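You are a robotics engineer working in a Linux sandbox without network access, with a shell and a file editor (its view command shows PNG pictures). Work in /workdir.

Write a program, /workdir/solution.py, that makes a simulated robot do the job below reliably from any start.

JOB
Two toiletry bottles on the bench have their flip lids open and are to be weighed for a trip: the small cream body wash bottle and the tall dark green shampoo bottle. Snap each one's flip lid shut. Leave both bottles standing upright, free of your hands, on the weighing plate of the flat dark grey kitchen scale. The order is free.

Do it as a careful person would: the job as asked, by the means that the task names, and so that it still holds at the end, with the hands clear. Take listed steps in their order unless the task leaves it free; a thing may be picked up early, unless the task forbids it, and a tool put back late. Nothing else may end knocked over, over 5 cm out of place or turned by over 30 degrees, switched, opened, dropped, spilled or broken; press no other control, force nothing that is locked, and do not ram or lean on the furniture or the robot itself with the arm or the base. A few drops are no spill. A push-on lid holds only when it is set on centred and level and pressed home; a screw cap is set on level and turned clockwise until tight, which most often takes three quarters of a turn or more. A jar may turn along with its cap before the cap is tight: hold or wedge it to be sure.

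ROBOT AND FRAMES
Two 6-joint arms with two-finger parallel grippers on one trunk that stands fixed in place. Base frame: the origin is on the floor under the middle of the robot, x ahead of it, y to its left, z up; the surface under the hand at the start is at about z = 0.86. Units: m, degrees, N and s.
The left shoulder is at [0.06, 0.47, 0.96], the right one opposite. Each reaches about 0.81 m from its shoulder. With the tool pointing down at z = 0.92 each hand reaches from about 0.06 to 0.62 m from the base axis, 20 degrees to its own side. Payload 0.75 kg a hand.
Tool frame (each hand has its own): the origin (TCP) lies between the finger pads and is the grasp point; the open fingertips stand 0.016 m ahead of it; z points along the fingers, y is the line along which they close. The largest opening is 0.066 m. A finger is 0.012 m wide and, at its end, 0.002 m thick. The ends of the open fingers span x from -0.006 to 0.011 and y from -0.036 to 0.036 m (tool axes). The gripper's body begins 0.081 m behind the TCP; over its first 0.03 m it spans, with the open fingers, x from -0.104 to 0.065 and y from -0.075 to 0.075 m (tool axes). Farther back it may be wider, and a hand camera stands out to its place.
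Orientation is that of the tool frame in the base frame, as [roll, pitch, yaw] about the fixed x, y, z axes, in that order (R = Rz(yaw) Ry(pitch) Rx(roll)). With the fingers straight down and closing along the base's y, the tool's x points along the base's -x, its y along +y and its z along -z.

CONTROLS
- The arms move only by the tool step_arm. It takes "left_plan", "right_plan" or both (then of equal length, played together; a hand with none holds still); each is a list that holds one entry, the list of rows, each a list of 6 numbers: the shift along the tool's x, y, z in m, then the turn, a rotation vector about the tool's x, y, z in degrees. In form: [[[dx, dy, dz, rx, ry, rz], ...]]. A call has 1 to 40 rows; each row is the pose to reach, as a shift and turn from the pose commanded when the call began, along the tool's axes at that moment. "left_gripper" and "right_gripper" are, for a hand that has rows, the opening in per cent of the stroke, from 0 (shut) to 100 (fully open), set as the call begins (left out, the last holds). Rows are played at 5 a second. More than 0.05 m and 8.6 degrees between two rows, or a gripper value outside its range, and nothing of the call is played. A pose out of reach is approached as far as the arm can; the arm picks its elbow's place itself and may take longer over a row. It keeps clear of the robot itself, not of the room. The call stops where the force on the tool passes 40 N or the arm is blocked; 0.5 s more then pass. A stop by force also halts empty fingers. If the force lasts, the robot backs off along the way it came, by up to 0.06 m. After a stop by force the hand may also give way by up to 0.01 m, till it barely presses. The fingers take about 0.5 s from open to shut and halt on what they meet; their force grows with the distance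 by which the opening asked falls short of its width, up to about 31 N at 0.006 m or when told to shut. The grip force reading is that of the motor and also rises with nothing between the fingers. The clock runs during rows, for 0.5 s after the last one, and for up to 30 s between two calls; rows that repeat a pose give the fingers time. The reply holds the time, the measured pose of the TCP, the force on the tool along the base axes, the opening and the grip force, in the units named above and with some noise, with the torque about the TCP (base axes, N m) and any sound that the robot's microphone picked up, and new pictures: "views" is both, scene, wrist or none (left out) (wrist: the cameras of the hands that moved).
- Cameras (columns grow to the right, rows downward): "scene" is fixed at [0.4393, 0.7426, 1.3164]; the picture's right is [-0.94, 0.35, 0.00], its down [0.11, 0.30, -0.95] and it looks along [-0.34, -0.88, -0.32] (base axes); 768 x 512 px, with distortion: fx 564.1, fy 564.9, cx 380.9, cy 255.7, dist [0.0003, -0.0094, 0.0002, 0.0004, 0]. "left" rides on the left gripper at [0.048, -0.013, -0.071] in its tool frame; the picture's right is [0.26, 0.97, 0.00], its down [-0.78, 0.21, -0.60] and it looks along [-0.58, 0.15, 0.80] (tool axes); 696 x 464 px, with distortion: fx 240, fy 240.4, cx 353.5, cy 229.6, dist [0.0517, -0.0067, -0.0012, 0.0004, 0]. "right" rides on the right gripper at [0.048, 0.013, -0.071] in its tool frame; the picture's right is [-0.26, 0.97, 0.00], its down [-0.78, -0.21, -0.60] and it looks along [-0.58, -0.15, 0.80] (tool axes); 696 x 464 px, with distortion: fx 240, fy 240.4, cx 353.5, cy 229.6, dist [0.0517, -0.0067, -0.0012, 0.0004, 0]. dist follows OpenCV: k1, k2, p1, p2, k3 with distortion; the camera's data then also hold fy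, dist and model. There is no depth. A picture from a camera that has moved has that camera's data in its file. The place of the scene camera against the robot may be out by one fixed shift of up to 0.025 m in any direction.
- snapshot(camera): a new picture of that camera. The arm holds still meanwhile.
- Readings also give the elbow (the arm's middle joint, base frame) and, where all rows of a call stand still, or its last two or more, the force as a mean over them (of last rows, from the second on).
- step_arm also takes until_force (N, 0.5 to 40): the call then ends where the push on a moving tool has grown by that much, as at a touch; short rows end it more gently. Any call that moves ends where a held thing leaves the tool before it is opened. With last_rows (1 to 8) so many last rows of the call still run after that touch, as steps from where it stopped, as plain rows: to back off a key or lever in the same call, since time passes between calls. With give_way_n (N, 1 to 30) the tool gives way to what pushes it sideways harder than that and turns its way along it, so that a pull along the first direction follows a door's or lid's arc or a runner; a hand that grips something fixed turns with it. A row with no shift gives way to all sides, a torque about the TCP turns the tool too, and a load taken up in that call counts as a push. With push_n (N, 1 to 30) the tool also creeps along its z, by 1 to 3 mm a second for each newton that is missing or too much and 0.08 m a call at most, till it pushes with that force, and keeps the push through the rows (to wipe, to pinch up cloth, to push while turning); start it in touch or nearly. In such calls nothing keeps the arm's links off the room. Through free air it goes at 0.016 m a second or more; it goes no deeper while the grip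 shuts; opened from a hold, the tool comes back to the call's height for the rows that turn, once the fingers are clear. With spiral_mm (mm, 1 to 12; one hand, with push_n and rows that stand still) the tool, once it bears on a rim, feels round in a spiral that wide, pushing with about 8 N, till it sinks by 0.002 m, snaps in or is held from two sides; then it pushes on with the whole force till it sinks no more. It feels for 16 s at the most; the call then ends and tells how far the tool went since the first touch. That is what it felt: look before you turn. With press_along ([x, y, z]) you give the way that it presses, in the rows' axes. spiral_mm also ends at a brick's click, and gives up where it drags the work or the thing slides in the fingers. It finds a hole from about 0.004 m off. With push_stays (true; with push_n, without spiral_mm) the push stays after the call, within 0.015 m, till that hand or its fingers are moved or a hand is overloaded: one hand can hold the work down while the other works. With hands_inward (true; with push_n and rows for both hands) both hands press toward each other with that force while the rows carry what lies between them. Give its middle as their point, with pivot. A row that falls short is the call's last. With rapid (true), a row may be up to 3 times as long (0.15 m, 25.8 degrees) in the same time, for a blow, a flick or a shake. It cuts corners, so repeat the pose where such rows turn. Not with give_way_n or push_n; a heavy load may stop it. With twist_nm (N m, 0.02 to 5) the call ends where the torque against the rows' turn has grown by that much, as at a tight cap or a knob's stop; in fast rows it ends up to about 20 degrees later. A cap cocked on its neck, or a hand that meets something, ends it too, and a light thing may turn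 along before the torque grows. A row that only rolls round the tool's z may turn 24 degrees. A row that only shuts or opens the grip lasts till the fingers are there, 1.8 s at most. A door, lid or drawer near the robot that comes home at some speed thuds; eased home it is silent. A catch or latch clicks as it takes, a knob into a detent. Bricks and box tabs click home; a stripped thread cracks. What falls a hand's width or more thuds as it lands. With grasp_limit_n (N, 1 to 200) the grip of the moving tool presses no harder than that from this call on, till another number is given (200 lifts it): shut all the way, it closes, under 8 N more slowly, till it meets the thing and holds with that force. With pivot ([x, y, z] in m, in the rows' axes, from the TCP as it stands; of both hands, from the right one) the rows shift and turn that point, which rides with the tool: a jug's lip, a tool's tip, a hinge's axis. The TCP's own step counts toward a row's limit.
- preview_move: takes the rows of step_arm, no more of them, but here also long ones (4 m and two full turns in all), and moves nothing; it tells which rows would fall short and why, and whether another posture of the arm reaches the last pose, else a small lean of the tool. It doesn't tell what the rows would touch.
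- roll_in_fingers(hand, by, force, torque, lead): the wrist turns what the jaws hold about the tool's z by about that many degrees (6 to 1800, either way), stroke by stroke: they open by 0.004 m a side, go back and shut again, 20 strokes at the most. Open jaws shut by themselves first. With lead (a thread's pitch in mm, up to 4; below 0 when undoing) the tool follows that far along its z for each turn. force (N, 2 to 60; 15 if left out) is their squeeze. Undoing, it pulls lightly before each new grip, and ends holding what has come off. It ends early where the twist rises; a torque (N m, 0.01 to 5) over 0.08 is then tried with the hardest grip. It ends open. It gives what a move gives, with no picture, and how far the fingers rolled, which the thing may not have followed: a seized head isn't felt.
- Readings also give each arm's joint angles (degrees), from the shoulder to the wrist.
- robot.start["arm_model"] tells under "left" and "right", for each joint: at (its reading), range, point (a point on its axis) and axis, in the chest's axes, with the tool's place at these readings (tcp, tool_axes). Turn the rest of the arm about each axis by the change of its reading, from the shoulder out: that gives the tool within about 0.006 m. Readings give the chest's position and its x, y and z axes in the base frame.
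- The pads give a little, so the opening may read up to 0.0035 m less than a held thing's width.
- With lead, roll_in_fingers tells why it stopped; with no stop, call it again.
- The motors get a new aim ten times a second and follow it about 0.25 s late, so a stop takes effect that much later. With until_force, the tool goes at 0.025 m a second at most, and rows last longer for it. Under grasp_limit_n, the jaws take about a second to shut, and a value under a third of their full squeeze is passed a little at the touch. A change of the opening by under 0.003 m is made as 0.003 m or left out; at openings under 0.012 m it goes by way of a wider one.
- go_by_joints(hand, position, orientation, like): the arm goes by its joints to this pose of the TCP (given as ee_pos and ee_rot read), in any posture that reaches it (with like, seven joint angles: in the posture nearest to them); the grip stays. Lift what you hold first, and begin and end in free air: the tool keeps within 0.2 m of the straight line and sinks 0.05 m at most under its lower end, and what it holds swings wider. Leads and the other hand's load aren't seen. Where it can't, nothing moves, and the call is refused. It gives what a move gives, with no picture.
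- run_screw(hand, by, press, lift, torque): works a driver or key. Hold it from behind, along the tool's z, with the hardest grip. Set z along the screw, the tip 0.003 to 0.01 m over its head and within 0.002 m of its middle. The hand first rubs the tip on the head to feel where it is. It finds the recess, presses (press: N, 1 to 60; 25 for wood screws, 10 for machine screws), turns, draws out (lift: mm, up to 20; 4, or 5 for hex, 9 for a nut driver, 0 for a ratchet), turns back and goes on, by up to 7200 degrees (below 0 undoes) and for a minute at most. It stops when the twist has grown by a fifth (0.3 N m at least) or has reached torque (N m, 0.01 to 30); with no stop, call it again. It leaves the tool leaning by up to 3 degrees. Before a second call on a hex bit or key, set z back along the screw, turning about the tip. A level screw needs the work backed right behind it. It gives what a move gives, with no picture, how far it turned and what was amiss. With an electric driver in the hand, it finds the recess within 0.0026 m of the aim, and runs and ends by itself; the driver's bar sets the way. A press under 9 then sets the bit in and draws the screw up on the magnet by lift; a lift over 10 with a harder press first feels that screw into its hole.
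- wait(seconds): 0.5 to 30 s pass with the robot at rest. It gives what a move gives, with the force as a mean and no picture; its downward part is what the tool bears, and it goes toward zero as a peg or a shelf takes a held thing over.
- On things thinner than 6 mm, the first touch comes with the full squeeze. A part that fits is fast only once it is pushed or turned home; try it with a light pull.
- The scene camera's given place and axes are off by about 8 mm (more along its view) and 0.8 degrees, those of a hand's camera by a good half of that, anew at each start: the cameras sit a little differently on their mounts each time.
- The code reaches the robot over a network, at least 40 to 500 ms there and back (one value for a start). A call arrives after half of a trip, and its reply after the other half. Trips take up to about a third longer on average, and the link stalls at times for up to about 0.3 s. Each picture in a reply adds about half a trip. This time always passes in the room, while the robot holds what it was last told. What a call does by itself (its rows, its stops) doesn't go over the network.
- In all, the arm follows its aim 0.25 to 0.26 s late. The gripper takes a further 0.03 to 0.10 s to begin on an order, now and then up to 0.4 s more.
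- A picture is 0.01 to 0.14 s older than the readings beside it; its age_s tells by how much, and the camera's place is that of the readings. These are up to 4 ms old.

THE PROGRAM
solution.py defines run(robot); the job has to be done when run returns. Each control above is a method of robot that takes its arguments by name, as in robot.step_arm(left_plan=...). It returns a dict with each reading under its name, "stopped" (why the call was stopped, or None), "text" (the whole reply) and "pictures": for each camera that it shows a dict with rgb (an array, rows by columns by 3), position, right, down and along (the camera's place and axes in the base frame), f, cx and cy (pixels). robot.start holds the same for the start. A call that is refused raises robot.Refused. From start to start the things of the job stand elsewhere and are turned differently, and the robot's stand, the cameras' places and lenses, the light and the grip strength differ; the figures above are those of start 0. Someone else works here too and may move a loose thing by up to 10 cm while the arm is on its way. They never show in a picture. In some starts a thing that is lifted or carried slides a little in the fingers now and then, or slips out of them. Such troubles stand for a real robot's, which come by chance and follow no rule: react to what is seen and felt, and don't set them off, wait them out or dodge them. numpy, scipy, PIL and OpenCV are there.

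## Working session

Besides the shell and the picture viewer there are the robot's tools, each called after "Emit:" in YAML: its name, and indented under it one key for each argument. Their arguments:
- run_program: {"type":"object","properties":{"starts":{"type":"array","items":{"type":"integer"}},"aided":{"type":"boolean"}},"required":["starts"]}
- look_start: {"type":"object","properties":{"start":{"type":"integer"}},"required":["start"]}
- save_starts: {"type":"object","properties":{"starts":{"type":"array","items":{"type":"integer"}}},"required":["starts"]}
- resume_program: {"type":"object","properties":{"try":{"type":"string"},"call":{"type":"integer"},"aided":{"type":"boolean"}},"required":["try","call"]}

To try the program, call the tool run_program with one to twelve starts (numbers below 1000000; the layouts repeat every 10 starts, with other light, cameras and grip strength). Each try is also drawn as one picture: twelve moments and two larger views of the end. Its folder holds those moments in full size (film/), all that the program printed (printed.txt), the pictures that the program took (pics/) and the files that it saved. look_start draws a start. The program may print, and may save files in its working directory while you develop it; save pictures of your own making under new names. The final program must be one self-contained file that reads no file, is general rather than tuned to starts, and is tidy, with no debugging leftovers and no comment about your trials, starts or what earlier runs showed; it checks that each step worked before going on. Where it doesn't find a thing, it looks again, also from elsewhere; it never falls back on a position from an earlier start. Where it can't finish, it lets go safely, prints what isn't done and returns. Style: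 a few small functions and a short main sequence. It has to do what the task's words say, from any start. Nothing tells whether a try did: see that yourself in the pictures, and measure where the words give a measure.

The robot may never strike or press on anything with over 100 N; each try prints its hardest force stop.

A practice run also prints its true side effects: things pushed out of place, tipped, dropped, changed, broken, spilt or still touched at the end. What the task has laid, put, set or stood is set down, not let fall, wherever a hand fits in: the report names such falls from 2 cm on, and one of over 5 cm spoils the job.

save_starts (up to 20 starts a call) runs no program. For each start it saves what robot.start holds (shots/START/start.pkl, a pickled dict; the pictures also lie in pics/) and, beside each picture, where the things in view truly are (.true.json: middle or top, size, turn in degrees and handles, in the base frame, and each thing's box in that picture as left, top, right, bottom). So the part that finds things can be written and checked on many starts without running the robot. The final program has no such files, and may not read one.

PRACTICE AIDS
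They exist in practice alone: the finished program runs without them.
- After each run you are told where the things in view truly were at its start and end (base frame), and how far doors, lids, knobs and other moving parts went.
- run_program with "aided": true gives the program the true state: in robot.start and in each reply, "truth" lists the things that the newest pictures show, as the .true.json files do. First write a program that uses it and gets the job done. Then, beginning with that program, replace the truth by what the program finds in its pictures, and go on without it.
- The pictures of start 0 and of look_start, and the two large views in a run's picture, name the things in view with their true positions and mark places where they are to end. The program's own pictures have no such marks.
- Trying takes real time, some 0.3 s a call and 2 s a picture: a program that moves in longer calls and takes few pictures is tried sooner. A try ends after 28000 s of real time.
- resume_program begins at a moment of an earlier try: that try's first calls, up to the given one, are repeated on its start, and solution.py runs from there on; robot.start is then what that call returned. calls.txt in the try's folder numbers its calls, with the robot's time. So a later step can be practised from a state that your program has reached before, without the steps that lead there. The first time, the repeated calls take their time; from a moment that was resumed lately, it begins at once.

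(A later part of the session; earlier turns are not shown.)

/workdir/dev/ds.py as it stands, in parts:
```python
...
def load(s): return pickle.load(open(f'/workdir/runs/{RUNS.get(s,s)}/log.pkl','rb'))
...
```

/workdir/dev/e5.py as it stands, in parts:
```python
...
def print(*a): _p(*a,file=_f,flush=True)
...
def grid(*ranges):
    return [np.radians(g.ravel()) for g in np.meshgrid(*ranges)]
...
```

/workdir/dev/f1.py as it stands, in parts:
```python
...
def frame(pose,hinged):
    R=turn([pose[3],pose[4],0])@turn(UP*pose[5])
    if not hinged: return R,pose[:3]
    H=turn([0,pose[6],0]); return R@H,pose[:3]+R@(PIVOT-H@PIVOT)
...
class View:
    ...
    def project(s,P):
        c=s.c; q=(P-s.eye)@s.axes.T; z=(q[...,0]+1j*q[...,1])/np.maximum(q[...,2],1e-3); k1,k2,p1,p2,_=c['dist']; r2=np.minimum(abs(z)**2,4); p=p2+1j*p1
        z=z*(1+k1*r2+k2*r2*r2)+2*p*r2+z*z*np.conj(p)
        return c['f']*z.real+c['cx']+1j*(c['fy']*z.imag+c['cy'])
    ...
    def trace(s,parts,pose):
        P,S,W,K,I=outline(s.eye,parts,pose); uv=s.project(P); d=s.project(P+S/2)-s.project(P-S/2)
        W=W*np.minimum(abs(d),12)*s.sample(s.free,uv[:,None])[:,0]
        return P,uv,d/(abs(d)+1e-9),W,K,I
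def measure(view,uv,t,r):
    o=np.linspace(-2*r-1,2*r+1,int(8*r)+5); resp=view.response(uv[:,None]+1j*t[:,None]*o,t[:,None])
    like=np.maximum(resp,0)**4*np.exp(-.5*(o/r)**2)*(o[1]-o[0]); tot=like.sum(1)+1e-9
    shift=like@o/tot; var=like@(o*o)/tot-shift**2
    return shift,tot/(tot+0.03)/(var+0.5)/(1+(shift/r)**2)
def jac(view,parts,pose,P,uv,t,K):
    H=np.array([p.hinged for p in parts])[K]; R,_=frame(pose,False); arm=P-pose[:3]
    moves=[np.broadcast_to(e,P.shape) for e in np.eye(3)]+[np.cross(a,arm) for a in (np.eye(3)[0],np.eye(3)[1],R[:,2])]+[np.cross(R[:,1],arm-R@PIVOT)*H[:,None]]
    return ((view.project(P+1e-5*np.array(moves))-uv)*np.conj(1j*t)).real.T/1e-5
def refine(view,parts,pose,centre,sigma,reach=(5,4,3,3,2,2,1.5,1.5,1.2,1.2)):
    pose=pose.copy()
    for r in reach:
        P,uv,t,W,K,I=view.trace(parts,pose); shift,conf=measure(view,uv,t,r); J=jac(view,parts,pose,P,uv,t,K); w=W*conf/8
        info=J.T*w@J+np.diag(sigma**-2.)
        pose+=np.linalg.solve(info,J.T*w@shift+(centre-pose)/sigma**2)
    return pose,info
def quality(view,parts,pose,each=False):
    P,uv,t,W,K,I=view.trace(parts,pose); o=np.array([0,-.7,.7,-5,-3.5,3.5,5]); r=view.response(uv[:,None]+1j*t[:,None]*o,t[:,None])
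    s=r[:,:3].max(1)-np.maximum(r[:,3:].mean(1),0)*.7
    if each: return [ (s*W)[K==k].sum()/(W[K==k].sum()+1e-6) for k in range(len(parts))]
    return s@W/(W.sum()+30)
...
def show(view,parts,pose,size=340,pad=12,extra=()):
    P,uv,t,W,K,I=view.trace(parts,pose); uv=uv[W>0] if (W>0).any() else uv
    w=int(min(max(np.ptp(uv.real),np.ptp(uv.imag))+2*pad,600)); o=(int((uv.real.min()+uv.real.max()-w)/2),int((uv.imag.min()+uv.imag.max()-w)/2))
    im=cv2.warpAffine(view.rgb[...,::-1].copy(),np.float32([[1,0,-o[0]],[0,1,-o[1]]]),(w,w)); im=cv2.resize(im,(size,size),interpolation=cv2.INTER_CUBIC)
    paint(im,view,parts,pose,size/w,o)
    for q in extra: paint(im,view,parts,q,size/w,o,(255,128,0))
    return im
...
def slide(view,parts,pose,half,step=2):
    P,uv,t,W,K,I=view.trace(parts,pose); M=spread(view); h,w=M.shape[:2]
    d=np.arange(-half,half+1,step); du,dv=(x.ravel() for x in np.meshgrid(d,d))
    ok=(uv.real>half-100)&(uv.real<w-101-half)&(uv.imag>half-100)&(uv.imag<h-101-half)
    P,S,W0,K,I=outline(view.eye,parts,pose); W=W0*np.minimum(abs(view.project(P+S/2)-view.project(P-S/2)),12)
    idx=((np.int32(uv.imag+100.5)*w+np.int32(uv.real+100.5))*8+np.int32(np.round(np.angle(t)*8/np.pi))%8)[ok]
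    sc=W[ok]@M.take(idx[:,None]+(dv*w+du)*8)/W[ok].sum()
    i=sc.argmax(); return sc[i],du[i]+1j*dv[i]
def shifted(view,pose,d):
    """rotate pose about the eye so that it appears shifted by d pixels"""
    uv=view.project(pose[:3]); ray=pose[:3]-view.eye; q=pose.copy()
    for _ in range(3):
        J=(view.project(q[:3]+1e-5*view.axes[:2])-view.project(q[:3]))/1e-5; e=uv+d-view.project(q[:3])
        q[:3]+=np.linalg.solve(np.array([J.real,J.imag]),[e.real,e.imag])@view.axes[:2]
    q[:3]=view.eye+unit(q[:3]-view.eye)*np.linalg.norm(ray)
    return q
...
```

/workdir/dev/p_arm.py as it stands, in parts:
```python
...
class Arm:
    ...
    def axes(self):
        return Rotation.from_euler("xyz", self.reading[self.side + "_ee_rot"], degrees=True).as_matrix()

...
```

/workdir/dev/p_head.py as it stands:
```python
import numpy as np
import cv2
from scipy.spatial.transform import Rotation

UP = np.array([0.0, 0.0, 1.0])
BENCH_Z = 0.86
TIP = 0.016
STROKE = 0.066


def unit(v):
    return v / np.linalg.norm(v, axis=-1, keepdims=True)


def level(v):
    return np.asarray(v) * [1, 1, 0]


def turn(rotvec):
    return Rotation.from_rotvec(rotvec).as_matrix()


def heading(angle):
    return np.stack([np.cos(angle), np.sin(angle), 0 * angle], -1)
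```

View /workdir/dev/w.png

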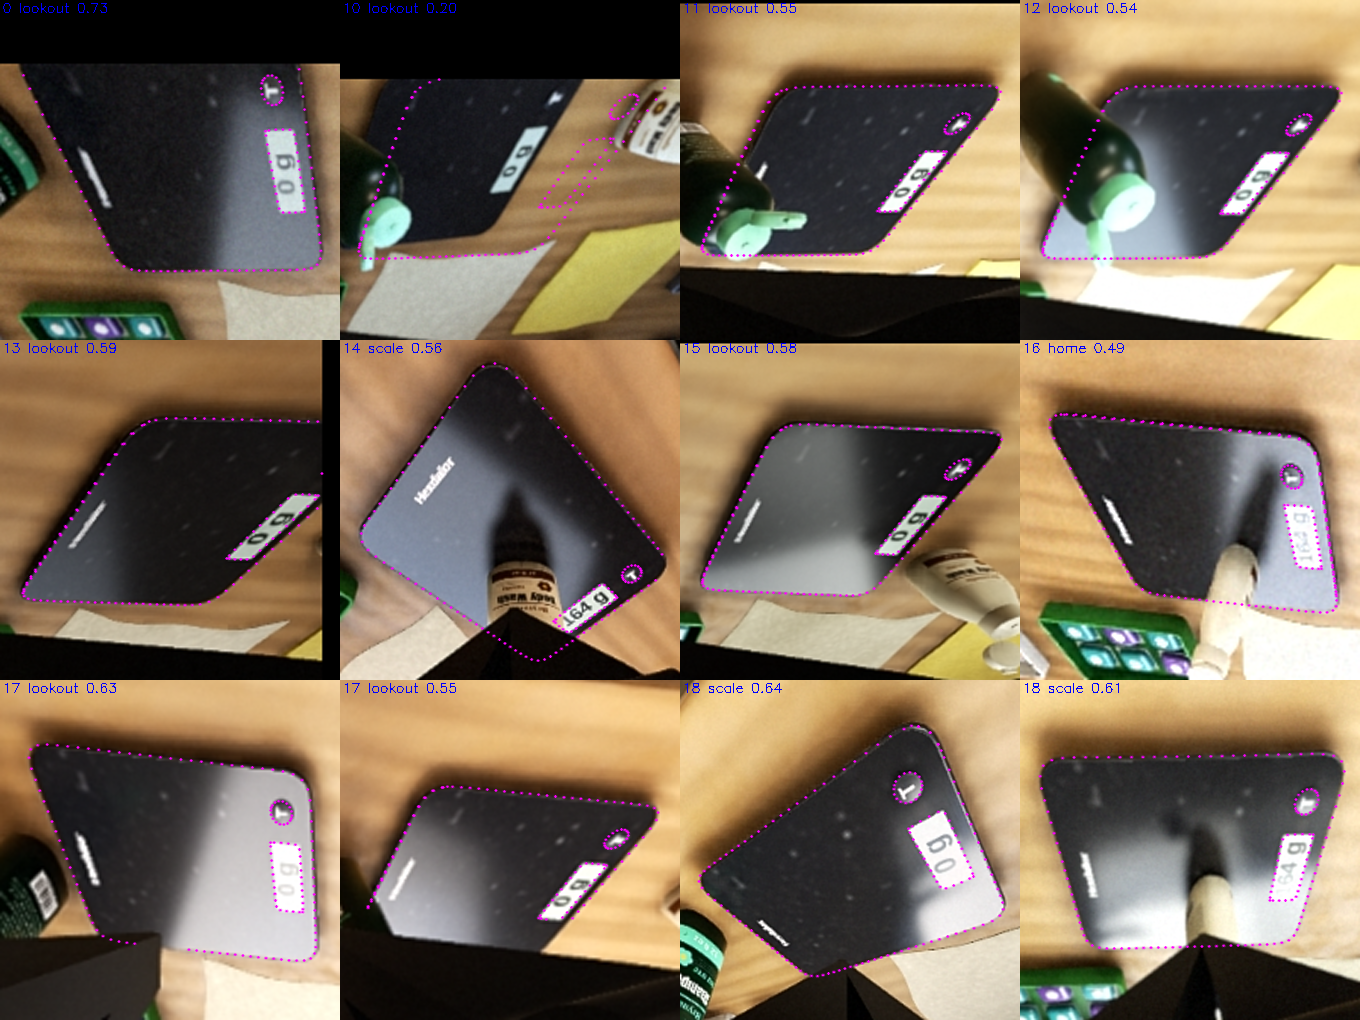

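```bash
cd /workdir/dev; cat > t4.py <<'E'
from f1 import *; from ds import *; from plt import grid
ims=[]
for s,side in ((15,'left'),(17,'right')):
  L=load(s); E=[(e,c) for e in L for cam,c in e['pictures'].items() if cam==side and e['width'] and e['width']>.0655]
  im=np.median([c['rgb'] for e,c in E],0); im=np.uint8(255*(im/255)**.55)[100:400,120:580,::-1]; im=cv2.resize(im,None,fx=3,fy=3,interpolation=cv2.INTER_CUBIC)
  e,c=E[0]; v=View(c)
  for x in (-.006,0,.006,.011):
    for y in (-.033,.033):
      for z in (.016,0,-.02):
        p=v.project(e['pos']+e['axes']@[x,y,z]); cv2.circle(im,(int((p.real-120+.5)*3),int((p.imag-100+.5)*3)),3,(0,0,255) if z==.016 else (255,0,0),-1)
  ims.append(im[:750])
cv2.imwrite('w.png',grid(ims,1))
E
python t4.py
```

```text
(no output)
```

View /workdir/dev/w.png

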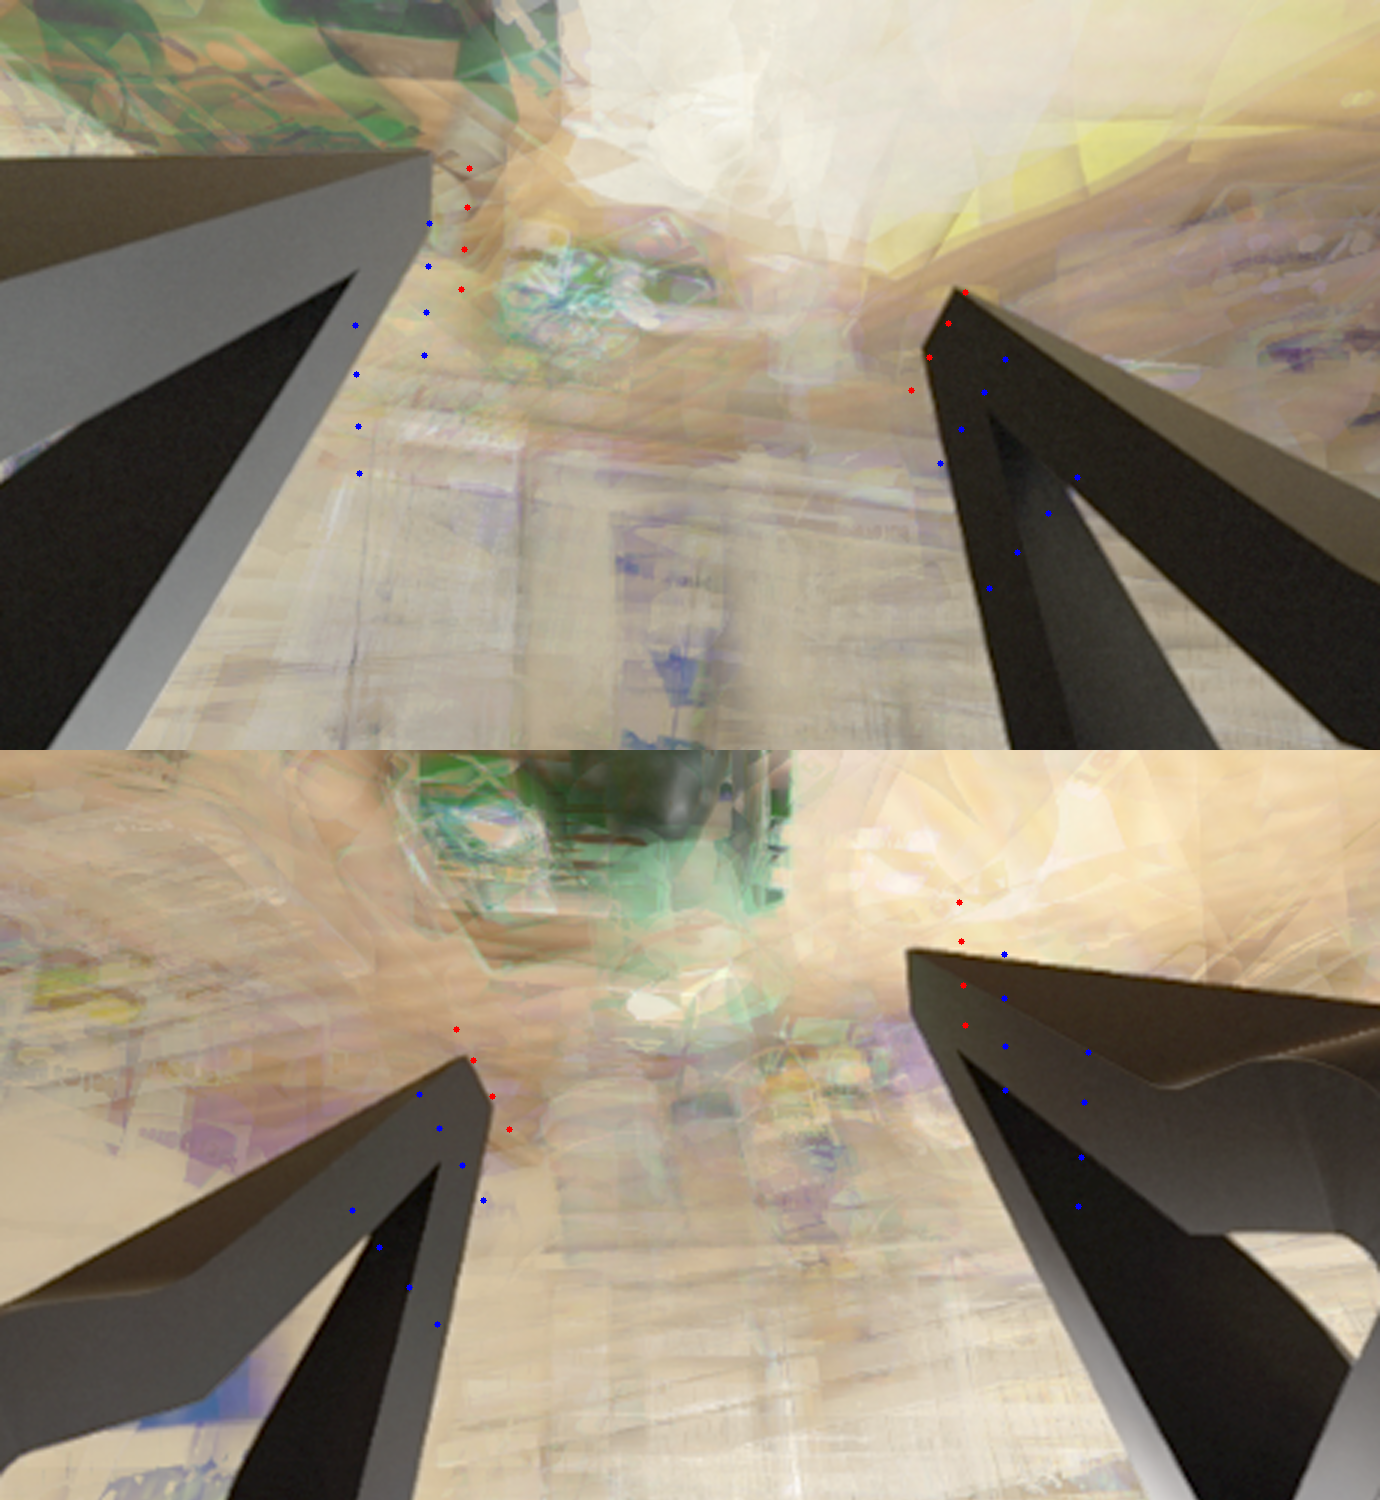

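```bash
cd /workdir/dev; cat >> f1.py <<'E'
def mesh(grid,weight=1.0,hinged=False,solid=False,crease=0.0):
    count=grid.shape[1]
    around,rise=np.roll(grid,-1,1)-grid,np.diff(grid,axis=0)
    sides=unit(np.cross(around[1:]+around[:-1],rise)); lids=np.tile(UP,(1,count,1))
    faces=np.concatenate([-lids,sides,lids])
    flat=lambda *a: np.concatenate([x.reshape(-1,3) for x in a])
    p=NS(points=flat(grid+around/2,grid[:-1]+rise/2),steps=flat(around,rise),one=flat(faces[:-1],sides),two=flat(faces[1:],np.roll(sides,1,1)),hinged=hinged,weight=weight,solid=solid)
    p.sharp=((p.one*p.two).sum(1)<0.6)*crease
    p.planes=flat(faces[1:],-UP); p.offsets=(p.planes*flat(grid,grid[0,0])).sum(1)
    return p
def finger_parts(x0=-3,x1=6,s0=-.2,s1=.2,y1=34,sy=.3,s2=.2):
    out=[]
    for sg in (1,-1):
        d=np.linspace(36,0,13)[:,None,None]
        tip=np.array([[x0,33,16],[(2*x0+x1)/3,33,16],[(x0+2*x1)/3,33,16],[x1,33,16],[x1,y1,16],[x0,y1,16]]); sl=np.array([[s0,0,-1],[(2*s0+s1)/3,0,-1],[(s0+2*s1)/3,0,-1],[s1,0,-1],[s2,sy,-1],[s0,sy,-1]])
        out.append(mesh(((tip+d*sl)*[1,sg,1])[:,::sg]/1000,crease=.3))
    return out
E
cat > t5.py <<'E'
from f1 import *; from ds import *; from plt import grid
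F=[]; M=finger_parts(); SIG=np.array([.004,.004,.004,.008,.008,.008,.01]); Z=np.zeros(7)
for s in RUNS:
 L=load(s)
 for side in ('left','right'):
  E=[(e,c) for e in L for cam,c in e['pictures'].items() if cam==side and e['width'] and e['width']>.0655]
  e,c=E[0]; c=dict(c); c['rgb']=np.uint8(np.median([c['rgb'] for e,c in E],0)); v=View(c); v.eye=(v.eye-e['pos'])@e['axes']; v.axes=v.axes@e['axes']
  best=None
  for dz in (-.006,0,.006):
    q=Z.copy(); q[2]=dz; sc,d=slide(v,M,q,24); p,_=refine(v,M,shifted(v,q,d),Z,SIG,(8,6,5,4,3,3,2,2)); Q=quality(v,M,p)
    if best is None or Q>best[0]: best=Q,p
  F.append(dict(s=s,side=side,v=v,pose=best[1],Q=best[0],true=Z)); 
  if s<11: print(v.eye,v.axes.round(3).tolist(),c['f'],c['cx'],c['cy'])
x0=np.array([-3,6,-.2,.2,34,.3,.2]); sg=np.array([3,3,.2,.2,1,.2,.1]); x=x0.copy()
for it in range(14):
        M=finger_parts(*x); Ms=[finger_parts(*(x+.001*e)) for e in np.eye(len(x))]; A=np.diag(sg**-2.); g=(x0-x)/sg**2; Qs=[]
        for f in F:
            v=f['v']; sig=SIG.copy()
            f['pose'],_=refine(v,M,f['pose'],f['true'],sig,(4,2,1.5)); p=f['pose']; Qs.append(quality(v,M,p))
            P,uv,t,W,K,I=v.trace(M,p); shift,conf=measure(v,uv,t,max(8-it,1.2)); J=jac(v,M,p,P,uv,t,K); w=W*conf/8
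            Js=[]; R=[frame(p,m.hinged)[0] for m in M]
            for M2 in Ms:
                d=np.concatenate([(b.points-a.points)[I[K==k]]@R[k].T for k,(a,b) in enumerate(zip(M,M2))])
                Js.append(((v.project(P+d)-uv)*np.conj(1j*t)).real/.001)
            Js=np.array(Js).T; Hp=J.T*w@J+np.diag(sig**-2.); B=Js.T*w@J; Hi=np.linalg.inv(Hp)
            A+=Js.T*w@Js-B@Hi@B.T; g+=Js.T*w@shift-B@Hi@(J.T*w@shift+(f['true']-p)/sig**2)
        x=x+np.linalg.solve(A,g); print(it,np.mean(Qs).round(4),np.min(Qs).round(2),x.round(3))
for f in F: print(f['s'],f['side'],(f['pose'][:6]*([1000]*3+[57.3]*3)).round(1))
cv2.imwrite('w.png',grid([show(f['v'],M,f['pose'],460) for f in F[:6]],3))
E
time python t5.py
```

```text
[ 0.04852689 -0.01248311 -0.07090672] [[0.255, 0.967, -0.002], [-0.777, 0.204, -0.596], [-0.576, 0.154, 0.803]] 240.0 353.5 229.6
[ 0.04621832  0.01422639 -0.07067515] [[-0.257, 0.967, -0.001], [-0.775, -0.207, -0.597], [-0.577, -0.152, 0.802]] 240.0 353.5 229.6
[ 0.0480988  -0.01282017 -0.0708014 ] [[0.254, 0.967, 0.0], [-0.775, 0.204, -0.598], [-0.579, 0.152, 0.801]] 240.0 353.5 229.6
[ 0.04815188  0.01467923 -0.07139367] [[-0.256, 0.967, 0.001], [-0.775, -0.205, -0.597], [-0.577, -0.154, 0.802]] 240.0 353.5 229.6
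0 0.613 0.56 [-3.035  7.689 -0.158  0.276 31.281  0.289  0.247]
1 0.6075 0.48 [-2.997  7.384 -0.171  0.319 31.941  0.239  0.266]
2 0.649 0.59 [-2.947  7.23  -0.175  0.328 32.421  0.21   0.274]
3 0.66 0.6 [-2.942  7.206 -0.174  0.33  32.434  0.201  0.277]
4 0.6605 0.6 [-2.966  7.212 -0.172  0.33  32.469  0.187  0.281]
5 0.6607 0.6 [-2.969  7.209 -0.172  0.331 32.471  0.185  0.281]
6 0.6603 0.6 [-2.974  7.227 -0.172  0.33  32.468  0.193  0.278]
7 0.6606 0.6 [-2.981  7.25  -0.172  0.329 32.447  0.212  0.272]
8 0.6604 0.6 [-2.988  7.256 -0.172  0.329 32.427  0.223  0.268]
9 0.6601 0.6 [-2.991  7.257 -0.172  0.329 32.41   0.231  0.266]
10 0.6596 0.61 [-2.992  7.256 -0.172  0.329 32.396  0.236  0.264]
11 0.659 0.61 [-2.993  7.256 -0.173  0.329 32.387  0.239  0.264]
12 0.6594 0.61 [-2.993  7.257 -0.173  0.329 32.383  0.241  0.263]
13 0.659 0.61 [-2.993  7.257 -0.173  0.328 32.38   0.241  0.263]
0 left [ 2.6 -2.4  2.2 -0.6  0.2  0.4]
0 right [ 3.   3.7  3.3  0.4  0.4 -0.2]
10 left [-0.1 -4.   3.3 -0.7  0.   0.5]
10 right [-1.6 -1.6  4.2  1.5 -0.1 -0.9]
11 left [-6.7 -1.4  4.  -1.1 -0.8  0.5]
11 right [5.  2.2 1.6 0.8 0.5 0.1]
12 left [ 3.1 -2.6 -2.1 -0.7  0.4  0.4]
12 right [-3.2  2.4 -2.2  0.5 -0.6 -0. ]
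13 left [ 4.9 -1.6 -2.5 -0.8  0.3  0.5]
13 right [ 3.5  2.2 -2.8  0.7 -0.2 -0.3]
14 left [ 1.7 -4.4  0.7 -0.5 -0.   0.3]
14 right [-5.4 -4.4 11.1  0.9 -0.2 -0.5]
15 left [ 5.9 -3.8 -3.1 -0.6  0.3  0.5]
15 right [-2.6 -2.5  3.1  1.2 -0.3 -0.4]
16 left [ 1.  -2.4  3.6 -0.6 -0.1  0.1]
16 right [-5.  -1.8  7.3  0.7 -0.2  0.2]
17 left [-0.4 -5.7  6.1 -0.6  0.1  0.7]
17 right [-3.8 -4.7  9.2  0.7 -0.2 -0.1]
18 left [-0.6  3.9  3.2 -1.1  0.   0.3]
18 right [ 1.1  5.2  0.2  0.2  0.1 -0.4]
19 left [ 2.4  0.6  7.2 -0.8  0.2  0.1]
19 right [-2.4  2.4  1.4  0.9  0.1 -0.3]
real	0m3.972s
user	0m3.676s
sys	0m0.475s
```

View /workdir/dev/w.png

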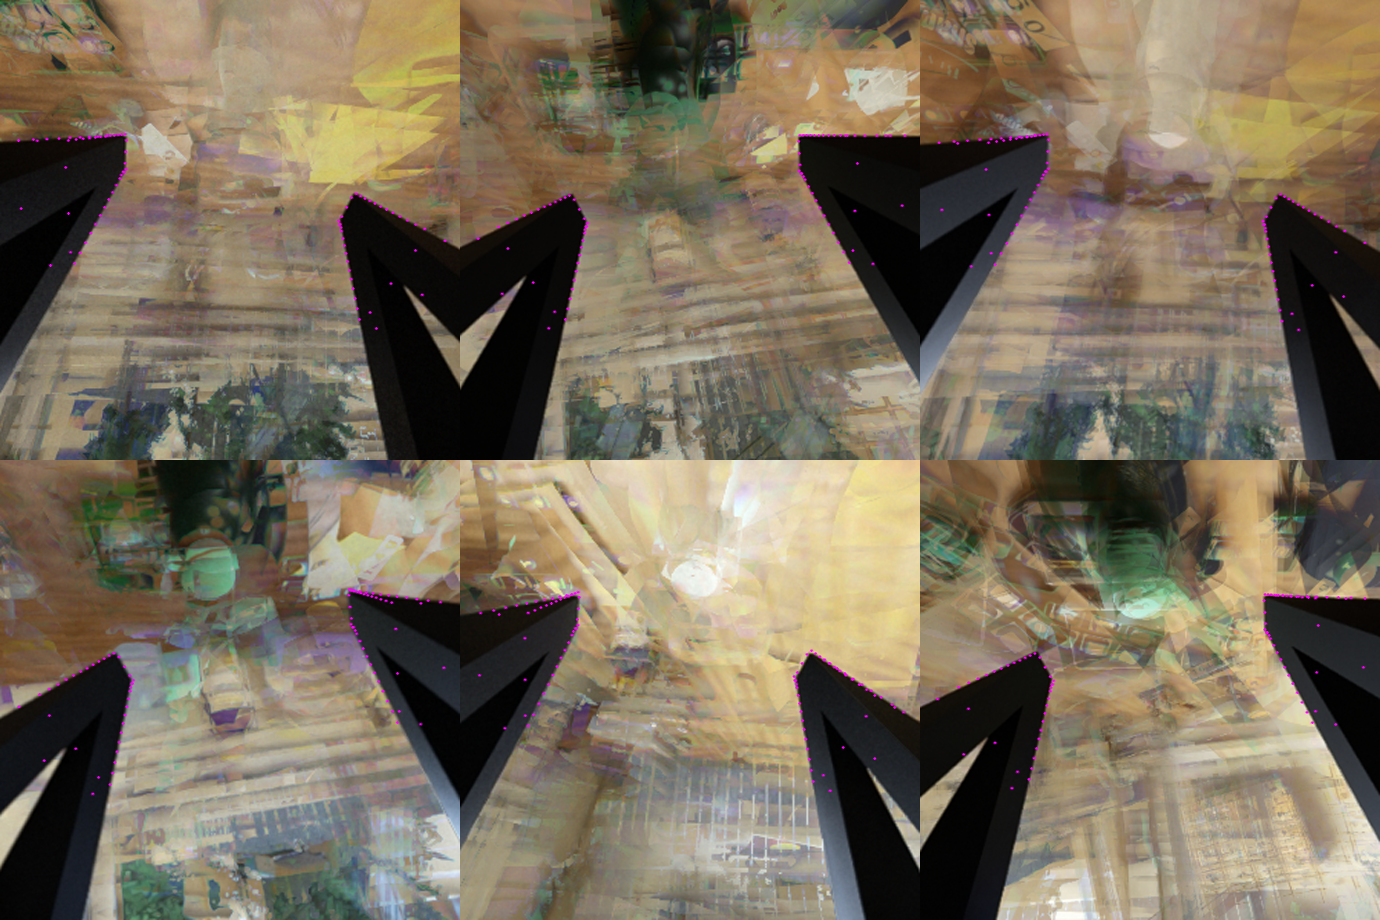

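```bash
cd /workdir/dev; cat >> f1.py <<'E'
def finger_parts(x0=-3,x1=7.3,s0=-.17,s1=.33,y0=33,si=0,sy=.24,s2=.27,z=16):
    out=[]
    for sg in (1,-1):
        d=np.linspace(36,0,13)[:,None,None]
        tip=np.array([[x0,y0,z],[(2*x0+x1)/3,y0,z],[(x0+2*x1)/3,y0,z],[x1,y0,z],[x1,y0+.3,z],[x0,y0+.3,z]]); sl=np.array([[s0,si,-1],[(2*s0+s1)/3,si,-1],[(s0+2*s1)/3,si,-1],[s1,si,-1],[s2,sy,-1],[s0,sy,-1]])
        out.append(mesh(((tip+d*sl)*[1,sg,1])[:,::sg]/1000,crease=.3))
    return out
E
python - <<'E'
import re
t=open('t5.py').read()
t=t.replace("v.eye=(v.eye-e['pos'])@e['axes']; v.axes=v.axes@e['axes']","st=pickle.load(open(f'/workdir/shots/{s}/start.pkl','rb')); c0=st['pictures'][side]; A=Rotation.from_euler('xyz',st[side+'_ee_rot'],degrees=True).as_matrix(); v.eye=(c0['position']-np.array(st[side+'_ee_pos']))@A; v.axes=np.array([c0['right'],c0['down'],c0['along']])@A")
t=t.replace("x0=np.array([-3,6,-.2,.2,34,.3,.2]); sg=np.array([3,3,.2,.2,1,.2,.1])","x0=np.array([-3,7.3,-.17,.33,33,0,.24,.27,16]); sg=np.array([3,3,.2,.2,1,.1,.2,.1,1.5])").replace("max(8-it,1.2)","max(4-it,1.2)")
open('t5.py','w').write(t)
E
python t5.py
```

```text
[ 0.04854798 -0.01249059 -0.0707357 ] [[0.256, 0.967, -0.002], [-0.776, 0.205, -0.596], [-0.576, 0.154, 0.803]] 240.0 353.5 229.6
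[ 0.04694731  0.01415745 -0.07097998] [[-0.256, 0.967, -0.002], [-0.776, -0.207, -0.596], [-0.577, -0.151, 0.803]] 240.0 353.5 229.6
[ 0.04834729 -0.01318951 -0.07084163] [[0.255, 0.967, 0.001], [-0.776, 0.205, -0.597], [-0.577, 0.152, 0.802]] 240.0 353.5 229.6
[ 0.04824694  0.01465955 -0.07107405] [[-0.257, 0.966, -0.001], [-0.775, -0.207, -0.598], [-0.578, -0.153, 0.802]] 240.0 353.5 229.6
0 0.6808 0.62 [-6.015  4.903 -0.242  0.32  35.244  0.037  0.265  0.253 22.634]
1 0.6797 0.62 [-5.051  5.64  -0.25   0.32  34.554  0.042  0.249  0.258 21.243]
2 0.6823 0.62 [-4.23   6.289 -0.266  0.317 33.942  0.05   0.265  0.252 19.968]
3 0.6834 0.62 [-3.419  6.936 -0.285  0.312 33.33   0.06   0.307  0.238 18.68 ]
4 0.6931 0.63 [-3.04   7.237 -0.295  0.31  33.039  0.065  0.33   0.231 18.069]
5 0.7012 0.63 [-2.809  7.42  -0.3    0.308 32.864  0.068  0.341  0.228 17.698]
6 0.7045 0.64 [-2.688  7.516 -0.303  0.307 32.772  0.069  0.349  0.225 17.504]
7 0.7062 0.65 [-2.62   7.571 -0.305  0.307 32.72   0.07   0.354  0.223 17.394]
8 0.7074 0.66 [-2.593  7.593 -0.306  0.306 32.699  0.071  0.357  0.223 17.349]
9 0.7077 0.66 [-2.583  7.601 -0.307  0.306 32.691  0.071  0.358  0.222 17.332]
10 0.7079 0.66 [-2.578  7.606 -0.307  0.306 32.686  0.071  0.359  0.222 17.323]
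11 0.7081 0.66 [-2.576  7.607 -0.307  0.306 32.685  0.072  0.36   0.222 17.32 ]
12 0.7079 0.66 [-2.575  7.608 -0.307  0.306 32.684  0.072  0.36   0.222 17.318]
13 0.7083 0.66 [-2.571  7.611 -0.307  0.306 32.681  0.072  0.36   0.222 17.312]
0 left [ 2.5 -2.1  0.1 -0.1  0.1  0.3]
0 right [ 3.8  3.5  0.8 -0.2  0.3 -0.3]
10 left [ 0.2 -4.1  1.2 -0.2  0.1  0.3]
10 right [-1.6 -1.9  2.2  0.8 -0.1 -0.8]
11 left [-6.9 -0.9  1.8 -0.6 -0.6  0.5]
11 right [ 5.8  0.9 -0.6  0.3  0.4  0.1]
12 left [ 3.2 -2.3 -4.6 -0.1  0.2  0.5]
12 right [-3.4  2.  -4.1 -0.1 -0.4 -0. ]
13 left [ 4.8 -1.8 -5.  -0.2  0.1  0.5]
13 right [ 3.3  1.4 -4.5  0.1 -0.1 -0.2]
14 left [ 1.8 -4.4 -1.6 -0.  -0.1  0.2]
14 right [-6.1 -5.1  9.4  0.3 -0.1 -0.4]
15 left [ 6.1 -3.  -5.4 -0.1  0.1  0.6]
15 right [-1.8 -3.   0.8  0.5 -0.3 -0.3]
16 left [ 0.5 -2.2  1.4 -0.1 -0.1  0.1]
16 right [-5.4 -1.2  4.7  0.1 -0.1  0.3]
17 left [-0.5 -5.7  4.  -0.2  0.1  0.7]
17 right [-4.3 -4.7  6.7  0.2 -0.1  0. ]
18 left [-0.7  4.1  0.9 -0.3  0.1  0.2]
18 right [ 1.   5.5 -2.6 -0.1  0.  -0.4]
19 left [ 1.8  0.7  5.  -0.4  0.1  0.1]
19 right [-2.3  2.7 -1.4  0.3  0.2 -0.2]
```

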